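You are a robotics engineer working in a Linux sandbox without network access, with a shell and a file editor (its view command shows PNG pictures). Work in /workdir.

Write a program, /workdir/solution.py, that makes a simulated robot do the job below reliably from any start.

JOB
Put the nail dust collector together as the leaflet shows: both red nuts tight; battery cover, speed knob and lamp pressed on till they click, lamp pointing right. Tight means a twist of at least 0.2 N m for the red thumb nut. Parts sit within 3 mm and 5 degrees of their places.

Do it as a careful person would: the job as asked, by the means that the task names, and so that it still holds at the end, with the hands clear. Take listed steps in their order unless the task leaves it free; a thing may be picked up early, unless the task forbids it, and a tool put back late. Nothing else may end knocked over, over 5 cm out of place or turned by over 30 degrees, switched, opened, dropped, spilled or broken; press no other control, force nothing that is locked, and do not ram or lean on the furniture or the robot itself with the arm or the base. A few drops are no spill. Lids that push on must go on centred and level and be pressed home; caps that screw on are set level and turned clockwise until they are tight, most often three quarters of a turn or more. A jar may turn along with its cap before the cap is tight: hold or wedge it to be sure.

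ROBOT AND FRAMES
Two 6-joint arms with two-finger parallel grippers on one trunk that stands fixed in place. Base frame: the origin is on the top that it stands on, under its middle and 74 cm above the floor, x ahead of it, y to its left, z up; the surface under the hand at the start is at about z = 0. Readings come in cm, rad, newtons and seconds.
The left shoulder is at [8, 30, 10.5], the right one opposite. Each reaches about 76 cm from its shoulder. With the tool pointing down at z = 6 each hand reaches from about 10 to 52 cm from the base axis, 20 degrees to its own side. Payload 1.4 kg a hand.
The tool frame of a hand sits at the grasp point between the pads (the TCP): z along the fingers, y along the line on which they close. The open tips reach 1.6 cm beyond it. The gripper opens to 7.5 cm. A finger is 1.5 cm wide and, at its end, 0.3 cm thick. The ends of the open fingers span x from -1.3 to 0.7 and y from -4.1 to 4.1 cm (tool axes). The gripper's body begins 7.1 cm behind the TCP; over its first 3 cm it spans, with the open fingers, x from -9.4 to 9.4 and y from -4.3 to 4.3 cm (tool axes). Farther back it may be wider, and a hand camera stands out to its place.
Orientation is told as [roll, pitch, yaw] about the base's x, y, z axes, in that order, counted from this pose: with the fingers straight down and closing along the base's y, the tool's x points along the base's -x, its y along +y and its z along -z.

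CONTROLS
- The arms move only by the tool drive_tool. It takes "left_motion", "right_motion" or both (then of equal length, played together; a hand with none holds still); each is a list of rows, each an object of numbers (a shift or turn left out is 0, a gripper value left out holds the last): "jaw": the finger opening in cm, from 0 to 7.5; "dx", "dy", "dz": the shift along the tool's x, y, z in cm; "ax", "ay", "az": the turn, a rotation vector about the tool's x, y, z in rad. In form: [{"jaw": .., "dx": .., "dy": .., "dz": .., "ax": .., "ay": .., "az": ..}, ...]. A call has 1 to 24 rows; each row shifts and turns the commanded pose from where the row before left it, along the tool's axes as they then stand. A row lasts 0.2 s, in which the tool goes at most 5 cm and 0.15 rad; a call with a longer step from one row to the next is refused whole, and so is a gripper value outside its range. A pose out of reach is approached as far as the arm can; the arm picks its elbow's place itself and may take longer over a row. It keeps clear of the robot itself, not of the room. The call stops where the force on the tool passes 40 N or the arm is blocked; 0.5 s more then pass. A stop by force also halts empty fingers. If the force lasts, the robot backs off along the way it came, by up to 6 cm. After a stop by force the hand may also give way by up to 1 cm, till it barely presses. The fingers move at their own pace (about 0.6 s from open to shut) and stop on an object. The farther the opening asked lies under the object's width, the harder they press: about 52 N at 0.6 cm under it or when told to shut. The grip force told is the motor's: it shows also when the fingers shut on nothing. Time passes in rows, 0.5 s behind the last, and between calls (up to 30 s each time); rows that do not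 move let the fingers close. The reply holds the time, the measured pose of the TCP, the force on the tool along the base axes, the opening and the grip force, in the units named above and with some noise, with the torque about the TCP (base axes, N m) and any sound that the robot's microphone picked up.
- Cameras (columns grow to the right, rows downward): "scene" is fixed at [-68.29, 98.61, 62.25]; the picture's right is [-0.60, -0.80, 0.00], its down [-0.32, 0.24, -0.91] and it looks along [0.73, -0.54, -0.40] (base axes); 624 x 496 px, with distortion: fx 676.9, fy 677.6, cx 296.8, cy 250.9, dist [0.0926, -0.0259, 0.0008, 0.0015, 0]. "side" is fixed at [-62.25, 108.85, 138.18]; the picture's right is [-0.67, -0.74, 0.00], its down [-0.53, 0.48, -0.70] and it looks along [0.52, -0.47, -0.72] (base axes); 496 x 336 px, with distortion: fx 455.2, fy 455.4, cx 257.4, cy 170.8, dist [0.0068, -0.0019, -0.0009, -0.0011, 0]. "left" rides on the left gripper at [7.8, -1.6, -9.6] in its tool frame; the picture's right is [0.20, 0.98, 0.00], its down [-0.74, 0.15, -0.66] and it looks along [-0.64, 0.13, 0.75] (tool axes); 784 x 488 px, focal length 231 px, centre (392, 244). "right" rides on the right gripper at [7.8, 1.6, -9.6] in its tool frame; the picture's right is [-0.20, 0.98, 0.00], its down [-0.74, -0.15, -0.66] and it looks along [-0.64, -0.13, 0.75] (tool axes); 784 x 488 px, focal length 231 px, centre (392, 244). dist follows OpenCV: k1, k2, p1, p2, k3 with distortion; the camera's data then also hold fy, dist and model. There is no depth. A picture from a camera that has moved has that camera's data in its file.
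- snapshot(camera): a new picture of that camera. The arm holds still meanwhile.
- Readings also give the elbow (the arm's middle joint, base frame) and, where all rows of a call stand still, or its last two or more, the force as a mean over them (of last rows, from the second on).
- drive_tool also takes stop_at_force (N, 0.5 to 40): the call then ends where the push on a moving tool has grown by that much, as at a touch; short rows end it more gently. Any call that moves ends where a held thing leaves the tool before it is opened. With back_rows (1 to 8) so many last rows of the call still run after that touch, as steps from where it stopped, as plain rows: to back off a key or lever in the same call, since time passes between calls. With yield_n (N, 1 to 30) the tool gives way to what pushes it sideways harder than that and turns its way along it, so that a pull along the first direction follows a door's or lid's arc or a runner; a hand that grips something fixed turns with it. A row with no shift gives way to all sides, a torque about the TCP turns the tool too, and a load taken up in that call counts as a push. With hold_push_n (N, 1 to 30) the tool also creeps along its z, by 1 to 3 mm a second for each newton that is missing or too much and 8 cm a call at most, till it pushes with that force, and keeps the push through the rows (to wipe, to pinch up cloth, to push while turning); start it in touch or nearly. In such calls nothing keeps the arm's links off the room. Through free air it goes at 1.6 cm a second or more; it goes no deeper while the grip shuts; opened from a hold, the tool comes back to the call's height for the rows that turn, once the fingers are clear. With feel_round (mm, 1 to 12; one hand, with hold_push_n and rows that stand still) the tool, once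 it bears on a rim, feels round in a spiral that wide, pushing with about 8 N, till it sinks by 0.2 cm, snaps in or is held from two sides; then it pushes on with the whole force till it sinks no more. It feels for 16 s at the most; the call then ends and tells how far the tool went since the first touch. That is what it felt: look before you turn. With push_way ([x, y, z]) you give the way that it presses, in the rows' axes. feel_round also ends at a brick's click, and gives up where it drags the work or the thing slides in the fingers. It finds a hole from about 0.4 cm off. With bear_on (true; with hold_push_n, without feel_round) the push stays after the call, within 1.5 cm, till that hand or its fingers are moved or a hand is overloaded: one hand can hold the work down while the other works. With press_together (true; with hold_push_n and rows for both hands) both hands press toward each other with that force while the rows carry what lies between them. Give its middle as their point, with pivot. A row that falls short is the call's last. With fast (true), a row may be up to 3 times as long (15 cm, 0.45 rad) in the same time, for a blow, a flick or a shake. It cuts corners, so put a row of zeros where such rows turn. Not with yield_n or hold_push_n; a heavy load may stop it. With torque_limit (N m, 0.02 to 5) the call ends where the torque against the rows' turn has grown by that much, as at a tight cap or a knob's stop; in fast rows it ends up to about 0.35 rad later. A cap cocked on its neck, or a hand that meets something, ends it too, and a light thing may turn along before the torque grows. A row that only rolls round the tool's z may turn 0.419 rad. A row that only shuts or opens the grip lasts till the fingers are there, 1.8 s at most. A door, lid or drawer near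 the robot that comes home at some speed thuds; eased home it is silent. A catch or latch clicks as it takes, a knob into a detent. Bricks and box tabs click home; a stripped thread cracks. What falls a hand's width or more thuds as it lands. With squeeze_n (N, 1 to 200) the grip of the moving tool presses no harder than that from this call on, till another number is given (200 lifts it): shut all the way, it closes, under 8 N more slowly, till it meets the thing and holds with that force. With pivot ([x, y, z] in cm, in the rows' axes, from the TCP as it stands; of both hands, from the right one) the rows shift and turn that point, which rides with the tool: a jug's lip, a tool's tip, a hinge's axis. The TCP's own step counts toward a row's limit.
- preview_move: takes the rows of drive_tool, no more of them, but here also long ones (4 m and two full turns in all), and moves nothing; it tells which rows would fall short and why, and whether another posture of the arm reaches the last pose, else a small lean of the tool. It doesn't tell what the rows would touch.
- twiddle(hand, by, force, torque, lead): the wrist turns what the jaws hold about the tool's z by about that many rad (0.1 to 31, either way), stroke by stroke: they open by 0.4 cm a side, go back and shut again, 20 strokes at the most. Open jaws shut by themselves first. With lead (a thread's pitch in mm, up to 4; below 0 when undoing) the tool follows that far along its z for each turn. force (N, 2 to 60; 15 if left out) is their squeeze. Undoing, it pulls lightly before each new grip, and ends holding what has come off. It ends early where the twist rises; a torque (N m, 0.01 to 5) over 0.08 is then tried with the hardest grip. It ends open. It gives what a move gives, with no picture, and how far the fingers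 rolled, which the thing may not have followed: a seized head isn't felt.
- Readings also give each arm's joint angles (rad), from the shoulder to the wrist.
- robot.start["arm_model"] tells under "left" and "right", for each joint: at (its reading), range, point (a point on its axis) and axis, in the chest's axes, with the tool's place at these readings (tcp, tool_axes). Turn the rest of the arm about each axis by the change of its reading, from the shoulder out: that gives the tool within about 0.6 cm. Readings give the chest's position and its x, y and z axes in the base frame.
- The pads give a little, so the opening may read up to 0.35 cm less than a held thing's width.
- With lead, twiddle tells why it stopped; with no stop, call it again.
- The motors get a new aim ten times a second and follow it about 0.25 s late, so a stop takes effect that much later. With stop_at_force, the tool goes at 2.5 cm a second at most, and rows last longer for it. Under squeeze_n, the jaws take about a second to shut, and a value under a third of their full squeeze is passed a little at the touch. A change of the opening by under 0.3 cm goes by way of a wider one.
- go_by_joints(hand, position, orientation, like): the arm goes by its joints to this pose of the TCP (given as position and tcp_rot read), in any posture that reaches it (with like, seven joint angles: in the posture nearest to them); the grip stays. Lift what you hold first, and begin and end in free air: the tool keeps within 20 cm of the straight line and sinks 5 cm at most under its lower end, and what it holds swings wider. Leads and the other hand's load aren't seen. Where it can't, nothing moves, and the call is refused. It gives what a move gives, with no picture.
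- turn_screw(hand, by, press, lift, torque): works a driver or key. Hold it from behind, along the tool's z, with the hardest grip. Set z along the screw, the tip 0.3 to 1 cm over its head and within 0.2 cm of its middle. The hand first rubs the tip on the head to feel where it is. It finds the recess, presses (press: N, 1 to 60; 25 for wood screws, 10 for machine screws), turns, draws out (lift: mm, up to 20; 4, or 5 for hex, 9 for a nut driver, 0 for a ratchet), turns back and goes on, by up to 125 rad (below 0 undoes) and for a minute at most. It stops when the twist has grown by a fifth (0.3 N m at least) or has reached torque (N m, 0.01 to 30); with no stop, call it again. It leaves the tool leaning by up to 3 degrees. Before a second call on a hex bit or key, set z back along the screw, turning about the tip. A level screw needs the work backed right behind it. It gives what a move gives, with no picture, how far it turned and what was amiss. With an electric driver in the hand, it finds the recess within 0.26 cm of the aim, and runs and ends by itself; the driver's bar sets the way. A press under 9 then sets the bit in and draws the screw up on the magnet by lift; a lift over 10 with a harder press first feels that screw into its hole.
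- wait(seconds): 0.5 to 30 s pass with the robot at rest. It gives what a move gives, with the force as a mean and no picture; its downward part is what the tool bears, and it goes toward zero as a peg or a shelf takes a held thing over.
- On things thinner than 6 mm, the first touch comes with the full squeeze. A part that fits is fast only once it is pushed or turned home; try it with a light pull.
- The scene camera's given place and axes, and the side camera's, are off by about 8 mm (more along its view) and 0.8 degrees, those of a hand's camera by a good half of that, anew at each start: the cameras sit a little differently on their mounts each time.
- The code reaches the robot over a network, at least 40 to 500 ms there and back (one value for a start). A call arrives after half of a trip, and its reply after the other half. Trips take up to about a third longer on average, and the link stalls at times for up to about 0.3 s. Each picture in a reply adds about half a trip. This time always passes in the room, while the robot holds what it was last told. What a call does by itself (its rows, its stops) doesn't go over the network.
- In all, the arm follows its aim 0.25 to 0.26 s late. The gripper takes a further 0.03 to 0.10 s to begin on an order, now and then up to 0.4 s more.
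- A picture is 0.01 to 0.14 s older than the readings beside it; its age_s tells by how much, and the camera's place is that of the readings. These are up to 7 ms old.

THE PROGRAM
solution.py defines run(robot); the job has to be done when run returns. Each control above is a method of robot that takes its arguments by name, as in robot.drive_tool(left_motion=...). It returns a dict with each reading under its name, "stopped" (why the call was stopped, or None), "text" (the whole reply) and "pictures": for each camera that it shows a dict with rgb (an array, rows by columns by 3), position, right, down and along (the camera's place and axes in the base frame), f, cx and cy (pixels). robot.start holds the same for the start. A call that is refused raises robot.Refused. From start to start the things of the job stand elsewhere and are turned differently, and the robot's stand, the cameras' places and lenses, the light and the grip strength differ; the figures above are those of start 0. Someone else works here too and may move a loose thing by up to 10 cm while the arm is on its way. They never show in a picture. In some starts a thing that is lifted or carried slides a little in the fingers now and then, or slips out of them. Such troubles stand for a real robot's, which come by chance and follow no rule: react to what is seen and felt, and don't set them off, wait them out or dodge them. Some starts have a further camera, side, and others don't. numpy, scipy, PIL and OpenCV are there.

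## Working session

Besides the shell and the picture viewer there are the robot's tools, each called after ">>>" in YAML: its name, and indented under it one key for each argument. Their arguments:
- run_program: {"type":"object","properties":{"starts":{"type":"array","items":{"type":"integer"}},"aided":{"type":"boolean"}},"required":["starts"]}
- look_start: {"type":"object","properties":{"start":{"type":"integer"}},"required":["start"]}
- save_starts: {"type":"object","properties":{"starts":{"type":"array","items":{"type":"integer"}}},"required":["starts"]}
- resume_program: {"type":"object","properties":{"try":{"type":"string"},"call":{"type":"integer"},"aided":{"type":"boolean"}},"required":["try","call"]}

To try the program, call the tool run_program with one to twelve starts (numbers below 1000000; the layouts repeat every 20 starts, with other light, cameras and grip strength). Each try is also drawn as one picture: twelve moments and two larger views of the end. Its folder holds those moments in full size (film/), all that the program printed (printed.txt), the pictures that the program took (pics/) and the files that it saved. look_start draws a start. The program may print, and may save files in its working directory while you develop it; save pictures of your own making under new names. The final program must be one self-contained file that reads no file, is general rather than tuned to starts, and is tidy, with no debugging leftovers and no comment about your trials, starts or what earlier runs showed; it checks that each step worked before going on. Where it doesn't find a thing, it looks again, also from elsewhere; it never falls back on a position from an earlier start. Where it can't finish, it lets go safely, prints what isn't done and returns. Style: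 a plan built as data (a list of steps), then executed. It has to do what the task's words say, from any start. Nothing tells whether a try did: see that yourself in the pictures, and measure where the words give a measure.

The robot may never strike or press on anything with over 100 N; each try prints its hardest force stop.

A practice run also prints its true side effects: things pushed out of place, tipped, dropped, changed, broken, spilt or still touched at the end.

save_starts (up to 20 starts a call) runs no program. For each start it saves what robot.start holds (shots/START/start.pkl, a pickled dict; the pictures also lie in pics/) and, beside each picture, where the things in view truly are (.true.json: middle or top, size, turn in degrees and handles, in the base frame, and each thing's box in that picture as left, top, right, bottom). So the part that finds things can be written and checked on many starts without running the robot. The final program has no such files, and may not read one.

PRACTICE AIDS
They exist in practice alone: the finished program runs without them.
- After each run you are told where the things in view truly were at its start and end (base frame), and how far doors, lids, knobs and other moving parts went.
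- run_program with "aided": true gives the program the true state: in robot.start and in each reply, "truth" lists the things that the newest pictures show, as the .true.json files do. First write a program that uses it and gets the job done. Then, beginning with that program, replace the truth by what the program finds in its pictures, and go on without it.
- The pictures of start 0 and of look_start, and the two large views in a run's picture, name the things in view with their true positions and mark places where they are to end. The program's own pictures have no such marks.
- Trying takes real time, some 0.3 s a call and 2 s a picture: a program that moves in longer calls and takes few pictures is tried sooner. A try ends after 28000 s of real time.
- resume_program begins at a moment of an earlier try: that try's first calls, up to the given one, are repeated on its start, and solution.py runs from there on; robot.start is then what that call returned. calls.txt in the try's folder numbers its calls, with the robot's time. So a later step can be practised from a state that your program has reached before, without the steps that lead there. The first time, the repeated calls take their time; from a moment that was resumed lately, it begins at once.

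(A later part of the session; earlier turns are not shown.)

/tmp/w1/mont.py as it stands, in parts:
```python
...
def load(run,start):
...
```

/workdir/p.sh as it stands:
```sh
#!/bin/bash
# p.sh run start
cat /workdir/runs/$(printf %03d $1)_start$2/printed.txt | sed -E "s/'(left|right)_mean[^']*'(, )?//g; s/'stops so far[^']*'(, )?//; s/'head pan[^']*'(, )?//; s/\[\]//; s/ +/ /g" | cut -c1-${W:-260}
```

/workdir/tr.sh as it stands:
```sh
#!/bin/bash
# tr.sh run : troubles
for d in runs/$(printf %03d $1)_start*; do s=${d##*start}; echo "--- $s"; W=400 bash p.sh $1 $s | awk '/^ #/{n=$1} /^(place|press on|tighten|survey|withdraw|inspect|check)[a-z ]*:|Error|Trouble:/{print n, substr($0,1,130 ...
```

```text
                                                                                                                                                                                                                                                                                                                                                                                                                                                                                                                                                                                                                                                                                                                                                                                                                                                                                                                                                                                                                                                                                                                                                                                                                                                                                                                                                                                                                                                                                                                                                                                                                                                                                                                                                 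                                                                                                                                                                                                                                                                                                                                                                                                                                                                                                                                                                                                                                                                                                                                                                                                                                        
ALL OK []

start 112: the program ran to its end; ended at 1006 s after 624 calls; force stops 0; side effects: none; picture: runs/035_start112/film.png
truly, at the start (base frame, cm): dust collector housing middle [25.7, -5.4, 4.8], turned -161.0 degrees; fan unit middle [20.4, -34.6, 2.0], turned 92.0 degrees; pleated filter middle [26.8, 24.5, 1.3], turned 50.0 degrees; metal grille middle [53.4, 28.9, 0.9], turned -170.0 degrees; battery pack middle [39.7, -63.5, 1.2], turned 22.0 degrees; dust brush middle [11.6, -46.2, 3.4], turned -118.0 degrees; wrist rest middle [45.7, -44.5, 1.7], turned -3.0 degrees; red thumb nut middle [52.6, -54.4, 0.8], turned -69.0 degrees; red thumb nut middle [35.2, -31.5, 0.8], turned 10.0 degrees; battery cover middle [20.7, -49.8, 0.9], turned 0.0 degrees; speed knob middle [29.3, -39.8, 0.9], turned -110.0 degrees; clip-on lamp middle [27.5, -59.3, 4.9], turned -70.0 degrees; dust collector leaflet middle [61.1, -11.1, 13.3], turned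 -88.0 degrees
truly, at the end (base frame, cm): dust collector housing middle [25.6, -5.5, 4.8], turned -161.0 degrees; fan unit middle [24.8, -3.1, 2.9], turned -161.0 degrees; pleated filter middle [24.9, -3.0, 6.5], turned -161.0 degrees; metal grille middle [24.8, -3.1, 8.8], turned -161.0 degrees; battery pack middle [37.9, 1.4, 8.7], turned -162.0 degrees; dust brush middle [14.1, -14.7, 10.9], turned 21.0 degrees; wrist rest middle [27.9, -12.3, 10.2], turned 19.0 degrees; red thumb nut middle [19.1, -5.1, 4.1], turned 159.0 degrees; red thumb nut middle [30.5, -1.2, 4.1], turned 103.0 degrees; battery cover middle [37.9, 1.4, 9.4], turned 18.0 degrees; speed knob middle [10.8, -4.8, 9.5], turned -17.0 degrees; clip-on lamp middle [38.9, -6.8, 13.5], turned -161.0 degrees; folded purple t-shirt middle [26.6, 82.3, 0.9], turned -91.0 degrees; sealed red polish bottle middle [-17.4, -62.3, 3.6], turned -180.0 degrees
                                                                                                                                                                                                                                                                                                                                                                                                                                                                                                                                                                                                                                                                                                                                                                                                                                                                                                                                                                                                                                                                                                                                                                                                                                                                                                                                                                                                                                                                                                                     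                                                                                                                                                                                                                                                                                                                                                                                                                                                                                                                                                                                                                                                                                                                                                                                                                                                                                                                                                                                                                                                                    
ALL OK []

start 113: the program ran to its end; ended at 1092 s after 675 calls; force stops 0; side effects: none; picture: runs/035_start113/film.png
truly, at the start (base frame, cm): dust collector housing middle [31.0, -20.6, 4.8], turned -90.0 degrees; fan unit middle [13.0, -49.0, 2.0], turned 95.0 degrees; pleated filter middle [20.7, 11.5, 1.3], turned 4.0 degrees; metal grille middle [43.9, 13.1, 0.9], turned -86.0 degrees; battery pack middle [8.4, -63.6, 1.2], turned 29.0 degrees; dust brush middle [47.7, -15.4, 3.4], turned 55.0 degrees; wrist rest middle [55.6, -49.1, 1.7], turned 17.0 degrees; red thumb nut middle [28.8, -61.9, 0.8], turned -180.0 degrees; red thumb nut middle [16.4, -31.8, 0.8], turned -141.0 degrees; battery cover middle [36.2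, -47.6, 0.9], turned -154.0 degrees; speed knob middle [21.8, -44.1, 0.9], turned -17.0 degrees; clip-on lamp middle [53.6, -60.2, 4.9], turned 74.0 degrees; sealed red polish bottle middle [-17.4, -72.3, 3.6], turned -180.0 degrees; sealed teal polish bottle middle [-17.4, -79.3, 3.6], turned -169.0 degrees; sealed white polish bottle middle [-17.4, -86.3, 2.9], turned -158.0 degrees
truly, at the end (base frame, cm): dust collector housing middle [30.9, -20.6, 4.8], turned -90.0 degrees; fan unit middle [28.4, -20.5, 2.9], turned 90.0 degrees; pleated filter middle [28.4, -20.6, 6.5], turned 90.0 degrees; metal grille middle [28.3, -20.6, 8.8], turned -90.0 degrees; battery pack middle [28.4, -6.7, 8.7], turned 90.0 degrees; dust brush middle [35.9, -34.5, 10.9], turned 9.0 degrees; wrist rest middle [38.1, -20.6, 10.2], turned 90.0 degrees; red thumb nut middle [28.5, -14.5, 4.1], turned -136.0 degrees; red thumb nut middle [28.4, -26.5, 4.1], turned -165.0 degrees; battery cover middle [28.5, -6.7, 9.4], turned -90.0 degrees; speed knob middle [25.3, -34.3, 9.5], turned 12.0 degrees; clip-on lamp middle [36.6, -8.4, 13.5], turned -90.0 degrees; folded purple t-shirt middle [26.6, 72.3, 0.9], turned -91.0 degrees
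                                                                                                                                                                                                                                                                                                                                                                                                                                                                                                                                                                                                                                                                                                                                                                                                                                                                                                                                                                                                                                                                                                                                                                                                                                                                                                                                                                                                                                                                                                                                                                                                                                                                                                                                                                                                                                                                                                                                                                                                                                                                                                                                                                                                                                                                                                                                                                                                                                                                                                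                                                                                         
ALL OK []

start 114: the program ran to its end; ended at 1101 s after 601 calls; force stops 0; side effects: none; picture: runs/035_start114/film.png
truly, at the start (base frame, cm): dust collector housing middle [23.9, 12.5, 4.8], turned 89.0 degrees; fan unit middle [16.4, -11.9, 2.0], turned 175.0 degrees; pleated filter middle [22.9, 44.1, 1.3], turned -29.0 degrees; metal grille middle [49.2, 57.4, 0.9], turned 180.0 degrees; battery pack middle [18.2, -23.5, 1.2], turned -149.0 degrees; dust brush middle [39.2, 16.0, 3.4], turned -153.0 degrees; wrist rest middle [55.1, -14.4, 1.7], turned -99.0 degrees; red thumb nut middle [40.6, 24.6, 0.8], turned -178.0 degrees; red thumb nut middle [46.2, 28.1, 0.8], turned 59.0 degrees; battery cover middle [34.8, -14.7, 0.9], turned -108.0 degrees; speed knob middle [46.7, -6.2, 0.9], turned 163.0 degrees; clip-on lamp middle [46.2, -19.9, 4.9], turned -105.0 degrees; dust collector leaflet middle [62.1, 20.0, 13.3], turned -90.0 degrees
truly, at the end (base frame, cm): dust collector housing middle [23.9, 12.4, 4.8], turned 89.0 degrees; fan unit middle [26.4, 12.4, 2.9], turned -91.0 degrees; pleated filter middle [26.4, 12.4, 6.5], turned -91.0 degrees; metal grille middle [26.4, 12.4, 8.8], turned 89.0 degrees; dust brush middle [19.2, 26.2, 10.9], turned -154.0 degrees; wrist rest middle [16.7, 12.5, 10.2], turned -91.0 degrees; battery cover middle [26.3, -1.4, 9.4], turned -91.0 degrees; speed knob middle [29.6, 26.1, 9.5], turned -151.0 degrees; clip-on lamp middle [18.2, 0.3, 13.5], turned 89.0 degrees
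                                                                                                                                                                                                                                                                                                                                                                                                                                                                                                                                                                                                                                                                                                                                                                                                                                                                                                                                                                                                                                                                                                                                                                                                                                                                                                                                                                                                                                                                                                                                                                                                                                                                                                                                                                                                                                                                                                                                                                                                                                                                                                                                                                                                                                                                                                                                                                                                                                                                                                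                                                                                         
ALL OK []

start 115: the program ran to its end; ended at 2045 s after 1188 calls; force stops 0; side effects: none; picture: runs/035_start115/film.png
truly, at the start (base frame, cm): dust collector housing middle [26.1, 5.3, 4.8], turned 163.0 degrees; fan unit middle [18.7, -43.9, 2.0], turned -132.0 degrees; pleated filter middle [24.3, 37.6, 1.3], turned 174.0 degrees; metal grille middle [48.3, 30.8, 0.9], turned -174.0 degrees; battery pack middle [16.5, -23.4, 1.2], turned -142.0 degrees; dust brush middle [40.0, -16.6, 3.4], turned -159.0 degrees; wrist rest middle [56.5, -33.7, 1.7], turned -172.0 degrees; red thumb nut middle [35.2, -22.5, 0.8], turned 73.0 degrees; red thumb nut middle [46.7, -20.7, 0.8], turned 103.0 degrees; battery cover middle [38.7, -35.0, 0.9], turned -100.0 degrees; speed knob middle [32.0, -28.5, 0.9], turned -119.0 degrees; clip-on lamp middle [58.3, -49.4, 4.9], turned -61.0 degrees; dust collector leaflet middle [62.4, -2.2, 13.3], turned -87.0 degrees
truly, at the end (base frame, cm): dust collector housing middle [26.0, 5.3, 4.8], turned 163.0 degrees; fan unit middle [26.7, 7.7, 2.9], turned 163.0 degrees; pleated filter middle [26.8, 7.7, 6.5], turned 163.0 degrees; metal grille middle [26.7, 7.7, 8.8], turned 163.0 degrees; battery pack middle [39.9, 3.7, 8.7], turned -17.0 degrees; dust brush middle [11.4, 4.6, 10.9], turned -69.0 degrees; wrist rest middle [23.9, -1.6, 10.2], turned 163.0 degrees; red thumb nut middle [32.5, 6.0, 4.1], turned 175.0 degrees; red thumb nut middle [21.0, 9.5, 4.1], turned -137.0 degrees; battery cover middle [39.9, 3.7, 9.4], turned -17.0 degrees; speed knob middle [14.4, 14.6, 9.5], turned -31.0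 degrees; clip-on lamp middle [63.4, -52.4, 1.8], turned -13.0 degrees
                                                                                                                                                                                                                                                                                                                                                                                                                                                                                                                                                                                                                                                                                                                                                                                                                                                                                                                                                                                                                                                                                                                                                                                                                                                                                                                                                                                                                                                                                                                                                                                                                                                                                                                                                                                                                                                                                                                                                                                                                                                                                                                                                                                                                                                                                                                                                                                                                         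                                                                           
FAILED ['press on lamp', 'inspect grille, battery cover, speed knob, wrist rest, lamp, brush']

start 116: the program ran to its end; ended at 1324 s after 706 calls; force stops 0; side effects: none; picture: runs/035_start116/film.png
truly, at the start (base frame, cm): dust collector housing middle [32.5, 21.5, 4.8], turned -90.0 degrees; fan unit middle [30.4, -4.9, 2.0], turned -88.0 degrees; pleated filter middle [19.0, 51.2, 1.3], turned 36.0 degrees; metal grille middle [45.2, 54.8, 0.9], turned -93.0 degrees; battery pack middle [19.5, -24.3, 1.2], turned -81.0 degrees; dust brush middle [16.0, -11.1, 3.4], turned 101.0 degrees; wrist rest middle [57.2, -17.8, 1.7], turned -61.0 degrees; red thumb nut middle [25.1, -18.0, 0.8], turned -164.0 degrees; red thumb nut middle [47.0, 10.7, 0.8], turned -150.0 degrees; battery cover middle [43.6, -18.4, 0.9], turned -54.0 degrees; speed knob middle [41.4, -4.6, 0.9], turned 86.0 degrees; clip-on lamp middle [28.8, -30.5, 4.9], turned -27.0 degrees; dust collector leaflet middle [62.1, 20.0, 13.3], turned -90.0 degrees
truly, at the end (base frame, cm): dust collector housing middle [32.5, 21.5, 4.8], turned -90.0 degrees; fan unit middle [30.0, 21.6, 2.9], turned -90.0 degrees; pleated filter middle [30.0, 21.6, 6.5], turned -90.0 degrees; metal grille middle [29.9, 21.6, 8.8], turned 90.0 degrees; battery pack middle [30.0, 35.4, 8.7], turned 90.0 degrees; dust brush middle [37.5, 7.8, 10.9], turned 116.0 degrees; wrist rest middle [39.7, 21.5, 10.2], turned -90.0 degrees; red thumb nut middle [30.0, 27.5, 4.1], turned 122.0 degrees; red thumb nut middle [30.0, 15.5, 4.1], turned -176.0 degrees; battery cover middle [30.0, 35.3, 9.4], turned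 -90.0 degrees; speed knob middle [27.0, 7.7, 9.5], turned 177.0 degrees; clip-on lamp middle [38.1, 33.7, 13.5], turned -90.0 degrees; sealed white polish bottle middle [-17.4, -46.3, 2.9], turned -158.0 degrees
                                                                                                                                                                                                                                                                                                                                                                                                                                                                                                                                                                                                                                                                                                                                                                                                                                                                                                                                                                                                                                                                                                                                                                                                                                                                                                                                                                                                                                                                                                                                                                                                                                                                                                                                                                                                                                                                                                                                                                                                                                                                                                                                                                                                                                                                           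                                                                                                                                                                                                                                                                                                              
ALL OK []

start 117: the program ran to its end; ended at 1157 s after 644 calls; force stops 0; side effects: none; picture: runs/035_start117/film.png
truly, at the start (base frame, cm): dust collector housing middle [35.4, 20.4, 4.8], turned 80.0 degrees; fan unit middle [13.1, -7.0, 2.0], turned 90.0 degrees; pleated filter middle [9.0, 53.2, 1.3], turned -54.0 degrees; metal grille middle [43.8, 56.7, 0.9], turned -81.0 degrees; battery pack middle [28.3, -28.0, 1.2], turned 151.0 degrees; dust brush middle [59.7, -4.4, 3.4], turned 57.0 degrees; wrist rest middle [49.3, -11.5, 1.7], turned -90.0 degrees; red thumb nut middle [11.3, -19.4, 0.8], turned 66.0 degrees; red thumb nut middle [19.7, 22.6, 0.8], turned -176.0 degrees; battery cover middle [39.3, -19.5, 0.9], turned -15.0 degrees; speed knob middle [33.7, -5.9, 0.9], turned 171.0 degrees; clip-on lamp middle [53.9, -28.3, 4.9], turned -82.0 degrees; dust collector leaflet middle [61.5, 21.8, 13.3], turned -90.0 degrees
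truly, at the end (base frame, cm): dust collector housing middle [35.5, 20.3, 4.8], turned 80.0 degrees; fan unit middle [37.9, 19.8, 2.9], turned 80.0 degrees; pleated filter middle [38.0, 20.0, 6.5], turned 80.0 degrees; metal grille middle [37.9, 19.8, 8.8], turned -100.0 degrees; battery pack middle [35.6, 6.3, 8.7], turned -100.0 degrees; dust brush middle [33.0, 34.8, 10.9], turned -163.0 degrees; wrist rest middle [28.4, 21.5, 10.2], turned -100.0 degrees; red thumb nut middle [36.9, 14.0, 4.1], turned 76.0 degrees; red thumb nut middle [39.0, 25.8, 4.1], turned -99.0 degrees; battery cover middle [35.5, 6.3, 9.4], turned 81.0 degrees; speed knob middle [43.3, 32.9, 9.5], turned -139.0 degrees; clip-on lamp middle [27.9, 9.3, 13.5], turned 79.0 degrees; sealed white polish bottle middle [-17.4, -46.3, 2.9], turned -158.0 degrees; sealed teal polish bottle middle [-17.4, -39.3, 3.6], turned -169.0 degrees
                                                                                                                                                                                                                                                                                                                                                                                                                                                                                                                                                                                                                                                                                                                                                                                                                                                                                                                                                                                                                                                                                                                                                                                                                                                                                                                                                                                                                                                                                                                                  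                                                                                                                                                                                                                                                                                                                                                                                                                                                                                                                                                                                                                                                                                                                                                                                                                                                                                                                                                                                                                                                       
ALL OK []

start 118: the program ran to its end; ended at 1078 s after 615 calls; force stops 0; side effects: none; picture: runs/035_start118/film.png
truly, at the start (base frame, cm): dust collector housing middle [27.5, 0.3, 4.8], turned 160.0 degrees; fan unit middle [19.6, -27.4, 2.0], turned -104.0 degrees; pleated filter middle [24.8, 26.8, 1.3], turned -163.0 degrees; metal grille middle [51.2, 34.0, 0.9], turned -8.0 degrees; battery pack middle [17.0, -42.9, 1.2], turned 100.0 degrees; dust brush middle [33.6, -26.0, 3.4], turned -28.0 degrees; wrist rest middle [59.0, -36.7, 1.7], turned -121.0 degrees; red thumb nut middle [34.9, -48.0, 0.8], turned -50.0 degrees; red thumb nut middle [45.7, -23.2, 0.8], turned -1.0 degrees; battery cover middle [43.0, -39.7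, 0.9], turned 100.0 degrees; speed knob middle [30.2, -35.9, 0.9], turned 21.0 degrees; clip-on lamp middle [44.0, -53.7, 4.9], turned -99.0 degrees; dust collector leaflet middle [61.5, -0.3, 13.3], turned -93.0 degrees; sealed red polish bottle middle [-17.4, -52.3, 3.6], turned -180.0 degrees; sealed teal polish bottle middle [-17.4, -59.3, 3.6], turned -169.0 degrees; sealed white polish bottle middle [-17.4, -66.3, 2.9], turned -158.0 degrees
truly, at the end (base frame, cm): dust collector housing middle [27.5, 0.4, 4.8], turned 160.0 degrees; fan unit middle [28.3, 2.7, 2.9], turned -20.0 degrees; pleated filter middle [28.3, 2.7, 6.5], turned 160.0 degrees; metal grille middle [28.3, 2.7, 8.8], turned -20.0 degrees; battery pack middle [41.3, -1.9, 8.7], turned 160.0 degrees; dust brush middle [12.9, 0.3, 10.9], turned 57.0 degrees; wrist rest middle [25.2, -6.4, 10.2], turned 160.0 degrees; red thumb nut middle [22.7, 4.7, 4.1], turned 17.0 degrees; red thumb nut middle [34.0, 0.7, 4.1], turned 55.0 degrees; battery cover middle [41.4, -1.9, 9.4], turned 161.0 degrees; speed knob middle [16.4, 10.2, 9.5], turned -133.0 degrees; clip-on lamp middle [37.1, -9.0, 13.5], turned 160.0 degrees; sealed red polish bottle middle [-17.4, -52.3, 3.6], turned -180.0 degrees; sealed teal polish bottle middle [-17.4, -59.3, 3.6], turned -169.0 degrees
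                                                                                                                                                                                                                                                                                                                                                                                                                                                                                                                                                                                                                                                                                                                                                                                                                                                                                                                                                                                                                                                                                                                                                                                                                                                                                                                                                                                                                                                                                                                                                                                                                                                                                                                                                                                                                                                                                                                                                                                                                                                                                                                                                                                                                                                                                                                                                                                                                                                                                                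                                                                                         
ALL OK []

start 119: the program ran to its end; ended at 1366 s after 759 calls; force stops 0; side effects: none; picture: runs/035_start119/film.png
truly, at the start (base frame, cm): dust collector housing middle [27.3, -14.8, 4.8], turned 179.0 degrees; fan unit middle [19.7, -48.4, 2.0], turned 102.0 degrees; pleated filter middle [21.6, 12.3, 1.3], turned 122.0 degrees; metal grille middle [49.9, 17.9, 0.9], turned -179.0 degrees; battery pack middle [21.9, -66.0, 1.2], turned -5.0 degrees; dust brush middle [31.3, -48.4, 3.4], turned -52.0 degrees; wrist rest middle [39.9, -72.8, 1.7], turned 13.0 degrees; red thumb nut middle [59.6, -54.3, 0.8], turned -133.0 degrees; red thumb nut middle [37.9, -35.2, 0.8], turned 161.0 degrees; battery cover middle [34.3, -58.2, 0.9], turned -88.0 degrees; speed knob middle [46.7, -45.4, 0.9], turned 105.0 degrees; clip-on lamp middle [50.5, -53.9, 4.9], turned 129.0 degrees; sealed red polish bottle middle [-17.4, -72.3, 3.6], turned -180.0 degrees; sealed teal polish bottle middle [-17.4, -79.3, 3.6], turned -169.0 degrees
truly, at the end (base frame, cm): dust collector housing middle [27.3, -14.8, 4.8], turned 179.0 degrees; fan unit middle [27.3, -12.3, 2.9], turned 179.0 degrees; pleated filter middle [27.4, -12.4, 6.5], turned -1.0 degrees; metal grille middle [27.3, -12.4, 8.8], turned 179.0 degrees; battery pack middle [41.2, -12.6, 8.7], turned 179.0 degrees; dust brush middle [13.3, -19.5, 10.9], turned 36.0 degrees; wrist rest middle [27.1, -22.0, 10.2], turned -1.0 degrees; red thumb nut middle [21.3, -12.2, 4.1], turned -96.0 degrees; red thumb nut middle [33.3, -12.5, 4.1], turned 126.0 degrees; battery cover middle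 [41.1, -12.6, 9.4], turned -2.0 degrees; speed knob middle [13.6, -9.1, 9.5], turned 119.0 degrees; clip-on lamp middle [39.3, -20.7, 13.5], turned 179.0 degrees; folded purple t-shirt middle [26.6, 72.3, 0.9], turned -91.0 degrees
                                                                                                                                                                                                                                                                                                                                                                                                                                                                                                                                                                                                                                                                                                                                                                                                                                                                                                                                                                                                                                                                                                                                                                                                                                                                                                                                                                                                                                                                                                                                                                                                                                                                                                                                                                                                                                                                                                                                                                                                                                                                                                                                                                                                                                                       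                                                                                                                                                                                                                                                                                                                                  
ALL OK []

start 124: the program ran to its end; ended at 1255 s after 793 calls; force stops 0; side effects: none; picture: runs/035_start124/film.png
truly, at the start (base frame, cm): dust collector housing middle [33.1, 23.5, 4.8], turned 4.0 degrees; fan unit middle [11.2, -12.9, 2.0], turned 172.0 degrees; pleated filter middle [26.7, 50.5, 1.3], turned -130.0 degrees; metal grille middle [54.2, 47.5, 0.9], turned 169.0 degrees; battery pack middle [33.5, -30.1, 1.2], turned 80.0 degrees; dust brush middle [16.0, 3.4, 3.4], turned 139.0 degrees; wrist rest middle [34.6, 3.5, 1.7], turned 24.0 degrees; red thumb nut middle [13.0, -33.4, 0.8], turned 3.0 degrees; red thumb nut middle [32.8, -16.8, 0.8], turned -66.0 degrees; battery cover middle [44.8, -33.4, 0.9], turned -144.0 degrees; speed knob middle [44.4, -25.4, 0.9], turned 152.0 degrees; clip-on lamp middle [28.1, -40.5, 4.9], turned -174.0 degrees; dust collector leaflet middle [61.9, 7.2, 13.3], turned -90.0 degrees
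truly, at the end (base frame, cm): dust collector housing middle [32.8, 23.3, 4.8], turned 4.0 degrees; fan unit middle [33.0, 20.8, 2.9], turned 4.0 degrees; pleated filter middle [32.9, 20.7, 6.5], turned -176.0 degrees; metal grille middle [32.9, 20.9, 8.8], turned -176.0 degrees; battery pack middle [19.2, 19.9, 8.7], turned -177.0 degrees; dust brush middle [46.3, 29.3, 10.9], turned -142.0 degrees; wrist rest middle [32.3, 30.5, 10.2], turned 3.0 degrees; red thumb nut middle [39.0, 21.2, 4.1], turned -1.0 degrees; red thumb nut middle [27.0, 20.5, 4.1], turned -15.0 degrees; battery cover middle [19.2, 20.0, 9.4], turned 3.0 degrees; speed knob middle [47.0, 18.7, 9.5], turned -85.0 degrees; clip-on lamp middle [20.4, 28.2, 13.5], turned 4.0 degrees; sealed teal polish bottle middle [-17.4, -49.3, 3.6], turned -169.0 degrees; sealed red polish bottle middle [-17.4, -42.3, 3.6], turned -180.0 degrees
                                                                                                                                                                                                                                                                                                                                                                                                                                                                                                                                                                                                                                                                                                                                                                                                                                                                                                                                                                                                                                                                                                                                                                                                                                                                                                                                                                                                                                                                                                                                       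                                                                                                                                                                                                                                                                                                                                                                                                                                                                                                                                                                                                                                                                                                                                                                                                                                                                                                                                                                                                                                                  
ALL OK []
```

```bash
cd /workdir && cp sol34.py solution.py && bash tr.sh 35 | cut -c1-150
```

```text
--- 104

--- 108
#700 place brush: the brush is not where it should be
#739 place brush: the brush is nowhere to be seen + + + + + +
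--- 111
#72 place first nut: the first nut is not where it should be
#410 place filter: the filter does not go in + + +
--- 112

--- 113
#438 place grille: the grille is not where it should be
--- 114

--- 115
#681 press on lamp: the lamp is not where it should be
#721 press on lamp: the lamp is nowhere to be seen + + + + + +
--- 116

--- 117
#76 place first nut: something is in the left arm's way
--- 118
#548 press on lamp: something is in the right arm's way +
--- 119
#118 place first nut: the first nut is not where it should be
#331 place second nut: the second nut is not where it should be
--- 124
#246 place second nut: the second nut is not where it should be
```

```bash
cd /workdir && W=330 bash p.sh 35 108 | awk '/STATE s13/{f=1} f' | head -50; echo ======; W=330 bash p.sh 35 115 | awk '/STATE s12/{f=1} f' | head -40
```

```text
STATE s13 call 695
 > brush PICK right 21 0 3.58 
 #696 t1105.4 l [ 18.76 49.56 23.89] F [0.9, -0.8, 0.0] [0.0, -0.01, 0.05] g 3.15 0.0 
 #697 t1110.1 r [50.37 -8.03 16.01] F [-8.8, -4.1, -4.9] [0.04, -0.06, -0.06] g 4.15 0.0 
 #698 t1111.1 r [50.35 -7.94 16.08] F [1.2, 0.1, 0.6] [-0.01, 0.07, -0.02] g 5.36 0.0 
 look #699 nudge [ 0.00 0.00 0.00 0.00 0.00 0.00] brush 0.05/0.01/281
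 #700 t1113.5 r [47.15 -1.71 9.07] F [-0.5, -1.2, -1.8] [-0.02, 0.0, 0.0] g 5.36 0.1 
 look #701 nudge [-0.02 -0.01 -0.03 -0.27 0.10 0.09] housing 0.94/0.12/537| brush 0.09/0.00/285| rest 0.61/0.50/170
place brush: the brush is not where it should be
 #702 t1119.3 r [ 31.54 -20.72 20.26] F [2.2, 1.9, 1.6] [0.02, 0.01, 0.0] g 5.36 0.1 
 look #703 nudge [-0.00 -0.06 0.04 -0.06 0.02 -0.24] housing 0.80/0.67/598| grille 0.79/0.36/267| brush 0.03/0.00/130| rest 0.78/0.53/331[ 0.01 -0.03 -0.07 0.03 0.03 -0.13]| knob 0.98/0.36/80
 #704 t1123.7 r [ 43.90 -13.98 25.62] F [0.2, -0.2, 0.6] [0.06, 0.02, 0.01] g 5.36 0.1 
 look #705 nudge [-0.01 -0.03 -0.01 0.05 -0.01 0.08] housing 0.91/0.55/117| brush 0.04/0.01/105
 #706 t1127.6 r [34.47 -6.13 20.33] F [-0.6, -1.1, -1.0] [-0.05, -0.02, 0.02] g 5.36 0.1 
 look #707 nudge [-0.07 0.00 0.04 -0.03 0.07 0.02] housing 0.91/0.79/860| grille 0.90/0.71/455| cover 0.91/0.40/260| brush 0.13/0.00/135| rest 0.79/0.61/354| knob 0.84/0.80/228| lamp 0.76/0.52/174
 #708 t1131.9 r [36.27 -1.90 25.99] F [-2.1, -6.0, -6.1] [0.07, 0.0, -0.04] g 5.36 0.1 
 look #709 nudge [ 0.05 -0.01 -0.02 -0.04 -0.04 0.20] housing 0.91/0.72/175| grille 0.81/0.94/139| brush 0.11/0.01/122| rest 0.84/0.81/154
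 > brush FOUND [ 0.18] False T[ 7.16 4.53] z-8.82 yaw-169 tilt84
 #710 t1141.3 r [ 21.27 -49.24 23.91] F [1.3, -1.2, 2.6] [0.02, 0.05, -0.02] g 5.36 0.0 
 #711 t1142.5 r [ 18.89 -49.88 23.82] F [1.4, -0.2, 1.3] [-0.02, 0.06, 0.02] g 5.36 0.0 
 #712 t1147.4 l [12.47 -6.28 20.51] F [0.3, -1.7, 1.8] [0.06, -0.07, -0.02] g 3.15 0.1 
 look #713 nudge [ 0.02 0.04 -0.02 -0.12 0.18 0.01] housing 0.99/0.50/373| knob 0.74/0.97/147
 #714 t1151.6 l [ 15.07 -10.52 25.40] F [-0.1, -0.5, 0.5] [0.03, 0.01, -0.03] g 3.15 0.1 
 look #715 nudge [ 0.00 -0.02 0.02 -0.02 -0.01 0.02] housing 0.87/0.54/648| grille 0.92/0.41/322
 #716 t1157.3 l [ 43.96 13.39 25.70] F [-4.6, 3.1, -3.9] [-0.11, -0.03, 0.02] g 3.15 0.0 
 look #717 nudge [-0.11 -0.08 0.01 -0.16 -0.17 0.00] housing 0.89/0.87/945| grille 0.84/0.84/546| cover 0.93/0.88/101| rest 0.79/0.98/674| knob 0.64/0.50/33| lamp 0.65/0.58/322
 #718 t1160.7 l [ 35.67 41.90 25.91] F [4.7, -2.2, 3.0] [0.02, -0.05, 0.05] g 3.15 0.0 
 look #719 nudge [-0.01 0.06 -0.01 -0.03 -0.26 -0.14] housing 0.97/0.60/672| cover 0.86/0.96/261
 #720 t1165.1 l [ 40.88 42.57 20.39] F [-4.5, -1.4, -3.0] [0.01, -0.03, -0.01] g 3.15 0.1 
 look #721 nudge [ 0.00 0.00 0.00 0.00 0.00 0.00] 
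 #722 t1167.2 l [ 26.82 47.23 20.31] F [3.4, 3.9, 3.4] [-0.06, 0.04, -0.03] g 3.15 0.0 
 look #723 nudge [-0.00 0.01 0.02 0.25 0.12 0.10] housing 0.96/0.50/276| rest 0.98/0.50/133| lamp 0.61/0.59/194
 #724 t1171.0 l [ 43.95 46.08 25.87] F [2.5, 2.6, 3.6] [0.07, 0.07, -0.01] g 3.15 0.0 
 look #725 nudge [ 0.02 0.04 0.04 -0.02 0.14 -0.05] housing 0.90/0.55/713| grille 0.76/0.56/57| cover 0.89/0.96/316| rest 0.94/0.83/429| lamp 0.86/0.59/332
 #726 t1174.7 l [ 14.81 44.61 20.48] F [1.6, 0.1, 1.9] [-0.03, -0.04, 0.03] g 3.15 0.2 
 look #727 nudge [ 0.05 -0.04 -0.03 0.12 -0.02 0.08] housing 0.99/0.50/294| cover 0.90/0.87/203| lamp 0.69/0.25/200
 #728 t1176.5 l [ 18.56 49.57 23.89] F [-0.3, 0.2, -0.4] [-0.05, -0.05, 0.0] g 3.15 0.0 
 #729 t1177.9 r [ 19.60 -53.32 20.42] F [-0.2, -0.8, -0.1] [-0.04, -0.01, 0.02] g 5.36 0.1 
 look #730 nudge [ 0.00 0.00 0.00 0.00 0.00 0.00] 
 #731 t1180.1 r [ 19.13 -41.00 20.28] F [1.4, -1.2, 0.6] [-0.02, -0.03, -0.03] g 5.36 0.0 
 look #732 nudge [ 0.00 0.00 0.00 0.00 0.00 0.00] 
 #733 t1182.1 r [ 21.97 -35.79 20.16] F [-1.4, 0.2, -0.2] [-0.03, -0.01, -0.05] g 5.36 0.0 
 look #734 nudge [ 0.00 0.00 0.00 0.00 0.00 0.00] 
 #735 t1185.4 r [39.05 -5.07 26.04] F [-2.6, -1.5, -2.9] [-0.03, -0.03, 0.03] g 5.36 0.1 
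 look #736 nudge [-0.04 -0.04 0.07 0.02 -0.01 0.01] housing 0.94/0.77/901| grille 0.86/0.95/343| rest 0.89/0.88/235| knob 0.75/0.98/167
 #737 t1190.0 r [ 14.68 -14.93 20.30] F [2.3, 1.0, 1.1] [0.01, 0.06, -0.01] g 5.36 0.1 
 look #738 nudge [-0.02 0.02 0.01 -0.05 0.10 -0.02] housing 0.80/0.79/360| grille 0.69/0.40/149| cover 0.75/0.50/9| rest 0.66/0.66/135| knob 0.77/0.38/46
 #739 t1192.1 r [19.53 -6.65 20.16] F [-1.2, -1.6, -2.4] [0.0, 0.02, 0.0] g 5.36 0.2 
 look #740 nudge [ 0.02 -0.01 0.06 -0.26 0.04 0.04] housing 0.85/0.80/476| grille 0.80/0.33/100| cover 0.97/0.02/53| rest 0.77/0.75/171| knob 0.90/0.53/78
 > brush FOUND [ 0.05] False T[ 7.16 4.53] z-8.82 yaw-169 tilt84
======
STATE s12 call 668
 > lamp PICK right 8 11 2.22 T[-34.89 37.32] z-8.59 yaw136 tilt0
 #669 t1020.2 r [ 57.02 -36.54 9.94] F [7.0, 0.4, 3.4] [-0.03, 0.06, -0.04] g 5.63 0.0 
 #670 t1021.2 r [ 57.05 -36.60 10.14] F [-3.4, 0.8, -0.9] [0.01, -0.07, -0.04] g 4.03 0.1 
 look #671 nudge [-0.01 0.14 -0.06 0.19 0.11 -0.09] housing 0.97/0.50/97| brush 0.85/0.50/199| lamp 0.85/0.53/300
 #672 t1023.0 r [ 58.14 -44.56 6.74] F [-9.0, 2.4, -2.0] [-0.01, -0.05, -0.04] g 4.03 0.1 
 look #673 nudge [ 0.03 0.03 -0.03 0.07 -0.05 -0.02] housing 0.88/0.50/8| brush 0.85/0.46/266| lamp 0.91/0.46/542
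 #674 t1025.0 r [ 57.75 -47.88 5.00] F [-2.7, 1.8, 0.7] [-0.02, 0.0, -0.03] g 4.03 0.1 
 look #675 nudge [ 0.02 0.00 0.02 0.08 -0.01 0.01] housing 0.95/0.50/7| brush 0.85/0.50/204| lamp 0.88/0.34/515
 #676 t1026.2 r [ 57.63 -47.99 4.12] F [12.4, -1.8, 0.9] [0.03, 0.04, -0.07] g 4.03 0.1 
 #677 t1026.9 r [ 57.54 -47.93 3.97] F [2.8, 0.5, 1.3] [0.02, 0.02, -0.01] g 4.03 0.0 
 #678 t1027.7 r [ 57.48 -47.88 4.11] F [-9.9, 2.0, -1.6] [0.0, -0.05, 0.03] g 4.03 0.1 
 #679 t1028.4 r [ 57.72 -48.02 4.97] F [-5.9, 1.7, -0.9] [-0.03, -0.06, 0.01] g 4.03 0.1 
 #680 t1029.4 r [ 57.65 -48.16 5.55] F [-2.5, 0.3, -0.5] [-0.03, -0.02, 0.0] g 0.41 58.3 {'squeeze_n': 200} 
 #681 t1031.2 r [ 57.78 -47.99 7.77] F [-13.0, 3.0, -3.3] [-0.04, -0.06, -0.01] g 0.41 58.2 
press on lamp: the lamp is not where it should be
 #682 t1031.9 r [ 57.79 -48.09 7.83] F [-3.8, 0.7, -1.3] [-0.01, -0.06, 0.0] g 0.41 57.9 {'squeeze_n': 200} 
 #683 t1033.6 r [ 57.81 -48.05 7.85] F [-1.6, 1.1, -0.5] [-0.02, 0.01, 0.0] g 1.3 0.1 
 #684 t1040.5 r [ 31.38 -39.16 20.33] F [-2.0, 1.9, -3.2] [-0.03, 0.02, -0.02] g 1.3 0.1 
 look #685 nudge [ 0.04 -0.00 0.01 0.04 0.09 -0.11] brush 0.83/0.79/301| lamp 0.18/0.50/34
 #686 t1042.3 r [ 40.73 -42.74 20.45] F [-2.9, 1.7, -1.9] [-0.02, -0.01, -0.05] g 1.3 0.0 
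 look #687 nudge [ 0.00 0.00 0.00 0.00 0.00 0.00] lamp 0.23/0.26/81
 #688 t1046.5 r [ 45.52 -42.14 25.75] F [-4.2, -1.2, -5.5] [0.05, -0.02, 0.02] g 1.3 0.0 
 look #689 nudge [ 0.00 0.00 0.01 0.08 0.06 -0.03] housing 0.98/0.50/16| brush 0.95/0.50/12| lamp 0.25/0.30/165
 #690 t1050.2 r [ 43.07 -30.06 20.38] F [4.1, -0.2, 3.1] [-0.03, 0.04, 0.05] g 1.3 0.0 
 look #691 nudge [ 0.06 0.01 -0.01 -0.03 0.11 -0.08] brush 0.84/0.85/177| lamp 0.34/0.38/148
 > lamp FOUND [ 0.17 0.14 0.05 0.06 0.00] False T[-40.65 38.69] z-11.99 yaw-176 tilt69
 #692 t1057.4 r [ 18.82 -49.86 24.15] F [-0.3, -0.4, -1.4] [-0.09, 0.0, 0.09] g 1.3 0.0 
 #693 t1061.4 l [ 5.27 6.94 25.99] F [0.9, 2.0, -1.3] [0.04, 0.02, -0.05] g 2.06 0.0 
 look #694 nudge [ 0.07 -0.02 0.08 0.06 0.14 0.00] housing 0.93/0.89/288| grille 0.78/0.97/81| brush 0.78/0.92/100| rest 0.72/0.50/48[ 0.01 0.16 -0.00 -0.04 0.03 -1.21]
 #695 t1063.9 l [ 15.08 -10.19 26.10] F [-5.3, 6.5, -5.3] [-0.03, -0.06, 0.07] g 2.06 0.1 
 look #696 nudge [ 0.01 0.22 -0.08 0.12 0.43 0.07] housing 0.95/0.76/872| grille 0.95/0.25/248| rest 0.79/0.75/220[ 0.06 -0.34 -0.07 0.07 -0.22 0.89]| knob 0.84/0.45/131
 #697 t1067.3 l [ 19.06 18.61 20.51] F [1.6, -2.4, 3.3] [-0.03, 0.05, 0.03] g 2.06 0.1 
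 look #698 nudge [ 0.01 -0.07 -0.06 0.41 -0.34 0.21] housing 0.95/0.95/945| grille 0.90/0.64/366| cover 0.91/0.96/57| brush 0.79/0.50/15| rest 0.96/0.85/368| knob 0.78/0.87/172[-0.07 0.01 0.02 0.00 -0.02 0.03]
 #699 t1070.8 l [ 20.32 47.97 25.50] F [2.4, -1.3, 2.3] [-0.02, 0.02, 0.03] g 2.06 0.0 
 look #700 nudge [ 0.01 -0.00 0.00 -0.01 0.01 0.12] housing 0.87/0.50/122| knob 0.50/0.76/40
 #701 t1076.4 l [ 37.49 28.60 25.61] F [-0.3, -0.1, -0.4] [0.06, 0.03, -0.02] g 2.06 0.0 
 #702 t1077.3 l [ 37.88 28.70 25.75] F [-3.7, -1.9, -5.2] [0.09, -0.09, -0.02] g 2.06 0.1 
 look #703 nudge [ 0.01 0.07 -0.02 -0.12 0.28 -0.03] housing 0.91/0.66/962| grille 0.86/0.57/260
 #704 t1080.5 l [ 19.25 40.89 20.37] F [1.1, -1.2, -0.8] [-0.06, -0.06, 0.05] g 2.06 0.3 
```

```bash
cd /workdir && cat lk.py; sed -n 60,110p dev_rec.py; cat > t51.py <<'EOF'
import pickle,sys,numpy as np
run,start,name=sys.argv[1:4]
f=open(f'runs/{int(run):03d}_start{start}/log.pkl','rb');st=pickle.load(f);n=0;last=None
while True:
    try: c,k,o=pickle.load(f)
    except EOFError: break
    n+=1
    if isinstance(o,dict):
        for t in o.get('truth') or []:
            if name in t.get('name',''):
                key=str({a:b for a,b in t.items() if a in('middle','turn','yaw','tilt','centre')})
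                if key!=last: print(n,key if last else t)
                last=key
EOF
python t51.py 35 108 brush | cut -c1-400 | head; W=200 bash p.sh 35 108 | grep STATE
```

```text
# usage: lk.py run start n[,n...] [zoom] [crop x0 y0 x1 y1]
from dev import *
def looks(run,start):
    f=open(f'/workdir/runs/{int(run):03d}_start{start}/looks.pkl','rb');L=[]
    while True:
        try:L.append(pickle.load(f))
        except EOFError: return L
def stream(run,start):
    f=open(f'/workdir/runs/{int(run):03d}_start{start}/log.pkl','rb');L=[]
    while True:
        try:L.append(pickle.load(f))
        except EOFError: return L
SH={p.name:p.shape for p in make_parts()};SH['housing']=housing_shape();SH['leaflet']=leaflet_shape()
def render(l,k=1,overlay=True,gamma=.75):
    im=cv2.imdecode(l['jpg'],1);im=(255*(im/255.)**gamma).astype(np.uint8)
    im=cv2.resize(im,None,fx=k,fy=k,interpolation=cv2.INTER_CUBIC);f=l.get('f',230.6)
    if overlay:
      for n,P in l['poses'].items():
        sh=SH[n];T=inv(l['camera'])@P;p=apply(T,sh.points[sh.facing(inv(T)[:3,3])]);p=p[p[:,2]>1]
        for m,Q in l['poses'].items():
            if m!=n and len(p):
                into=inv(Q)@l['camera'];p=p[~SH[m].hides(into[:3,3],apply(into,p))]
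        for u in p[:,:2]/p[:,2:]*f+[391.5,243.5]:
            if abs(u).max()<2000: cv2.circle(im,(int((u[0]+.5)*k),int((u[1]+.5)*k)),int(k>2),(0,255,0) if n not in l['held'] else (0,255,255),-1)
    return im[::-1,::-1].copy()
if __name__=='__main__':
    L={l['n']:l for l in looks(sys.argv[1],sys.argv[2])};ns=[int(x) for x in sys.argv[3].split(',')]
    k=float(sys.argv[4]) if len(sys.argv)>4 else 1;ims=[render(L[abs(n)],k,n>0) for n in ns]
    if len(sys.argv)>5:
        x0,y0,x1,y1=[int(float(x)*k) for x in sys.argv[5:9]];ims=[i[y0:y1,x0:x1] for i in ims]
    mont(ims,max(1,min(len(ims),1600//ims[0].shape[1])),'/workdir/v/a.png',labels=ns)
Job.look=_dev_look
def true_rel(job,name):
    T=job.driver.robot.truth or []
    print('  TRUE',[(t['name'],t['centre'],t['yaw'],t['tilt'],t['foot_top_z'],{k:v for k,v in t.items() if k not in('name','centre','yaw','tilt','foot_top_z','size','box')} or '') for t in T if name.split()[-1] in t['name'] or 'housing' in t['name']])
def off(job,part):
    rel=inv(job.housing.pose@part.seat)@part.pose@part.twins
    tw=to_twist(rel);return tw[norm(tw[:,3:]).argmin()]
def true_off(job,part):
    T=job.driver.robot.truth or []
    key={'battery':'battery pack'}.get(part.name,part.name.split()[-1])
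    H=[t for t in T if 'housing' in t['name']];P=[t for t in T if key in t['name']]
    if not P or part.local is None or not hasattr(part,'seat'): return ''
    p=min(P,key=lambda t:norm(np.array(t['centre'])-part.pose[:3,3]))
    if not H: return f"{p['centre']} tilt {p['tilt']}"
    h=H[0];d=turn(Z,-h['yaw']*DEG)[:2,:2]@(np.array(p['centre'])-h['centre'])[:2]-part.seat[:2,3]-[1.66*(key=='lamp'),0]
    return f"T{d} z{p['foot_top_z'][0]-part.seat[2,3]:.2f} yaw{wrap(p['yaw']-h['yaw'],360):.0f} tilt{p['tilt']}"
def DEV(job,part,*a): print('   >',part.name,*a,true_off(job,part))
def dev_steps(job,ks,stop=False):
    res=[]
    for k in ks:
        print('=== STEP',k,describe(PLAN[k]),'cpu',round(_tm.process_time()));save_state(job,f's{k}')
        try: ok=perform(job,PLAN[k])
        except Exception as e: _tb.print_exc(file=_sys.stdout);ok=False
        if not ok:
            res.append(describe(PLAN[k]));print('=== FAILED',k);save_state(job,f'fail{k}')
            if stop: break
            try: job.recover(None);job.withdraw()
            except Exception as e: _tb.print_exc(file=_sys.stdout);break
    save_state(job,'end');print(' '*2500);print('FAILED' if res else 'ALL OK',res)

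def wrap(angle, period=2 * np.pi):
    return (angle + period / 2) % period - period / 2
1 {'name': 'dust brush', 'centre': [47.7, -1.4, 3.4], 'size': [3.6, 3.6, 6.8], 'yaw': 82.0, 'tilt': 0, 'foot_top_z': [0.0, 6.8]}
578 {'centre': [40.4, -2.7, 1.6], 'yaw': 103.0, 'tilt': 84}
631 {'centre': [40.4, -2.7, 1.5], 'yaw': 103.0, 'tilt': 84}
632 {'centre': [40.2, -1.3, 1.6], 'yaw': 104.0, 'tilt': 84}
633 {'centre': [40.2, -1.3, 1.6], 'yaw': 105.0, 'tilt': 84}
STATE s0 call 0
STATE s1 call 41
STATE s2 call 72
STATE s3 call 103
STATE s4 call 219
STATE s5 call 250
STATE s6 call 413
STATE s7 call 445
STATE s8 call 473
STATE s9 call 521
STATE s10 call 573
STATE s11 call 598
STATE s12 call 645
STATE s13 call 695
STATE fail13 call 920
STATE s14 call 921
STATE fail14 call 1160
STATE s15 call 1161
STATE end call 1161
```

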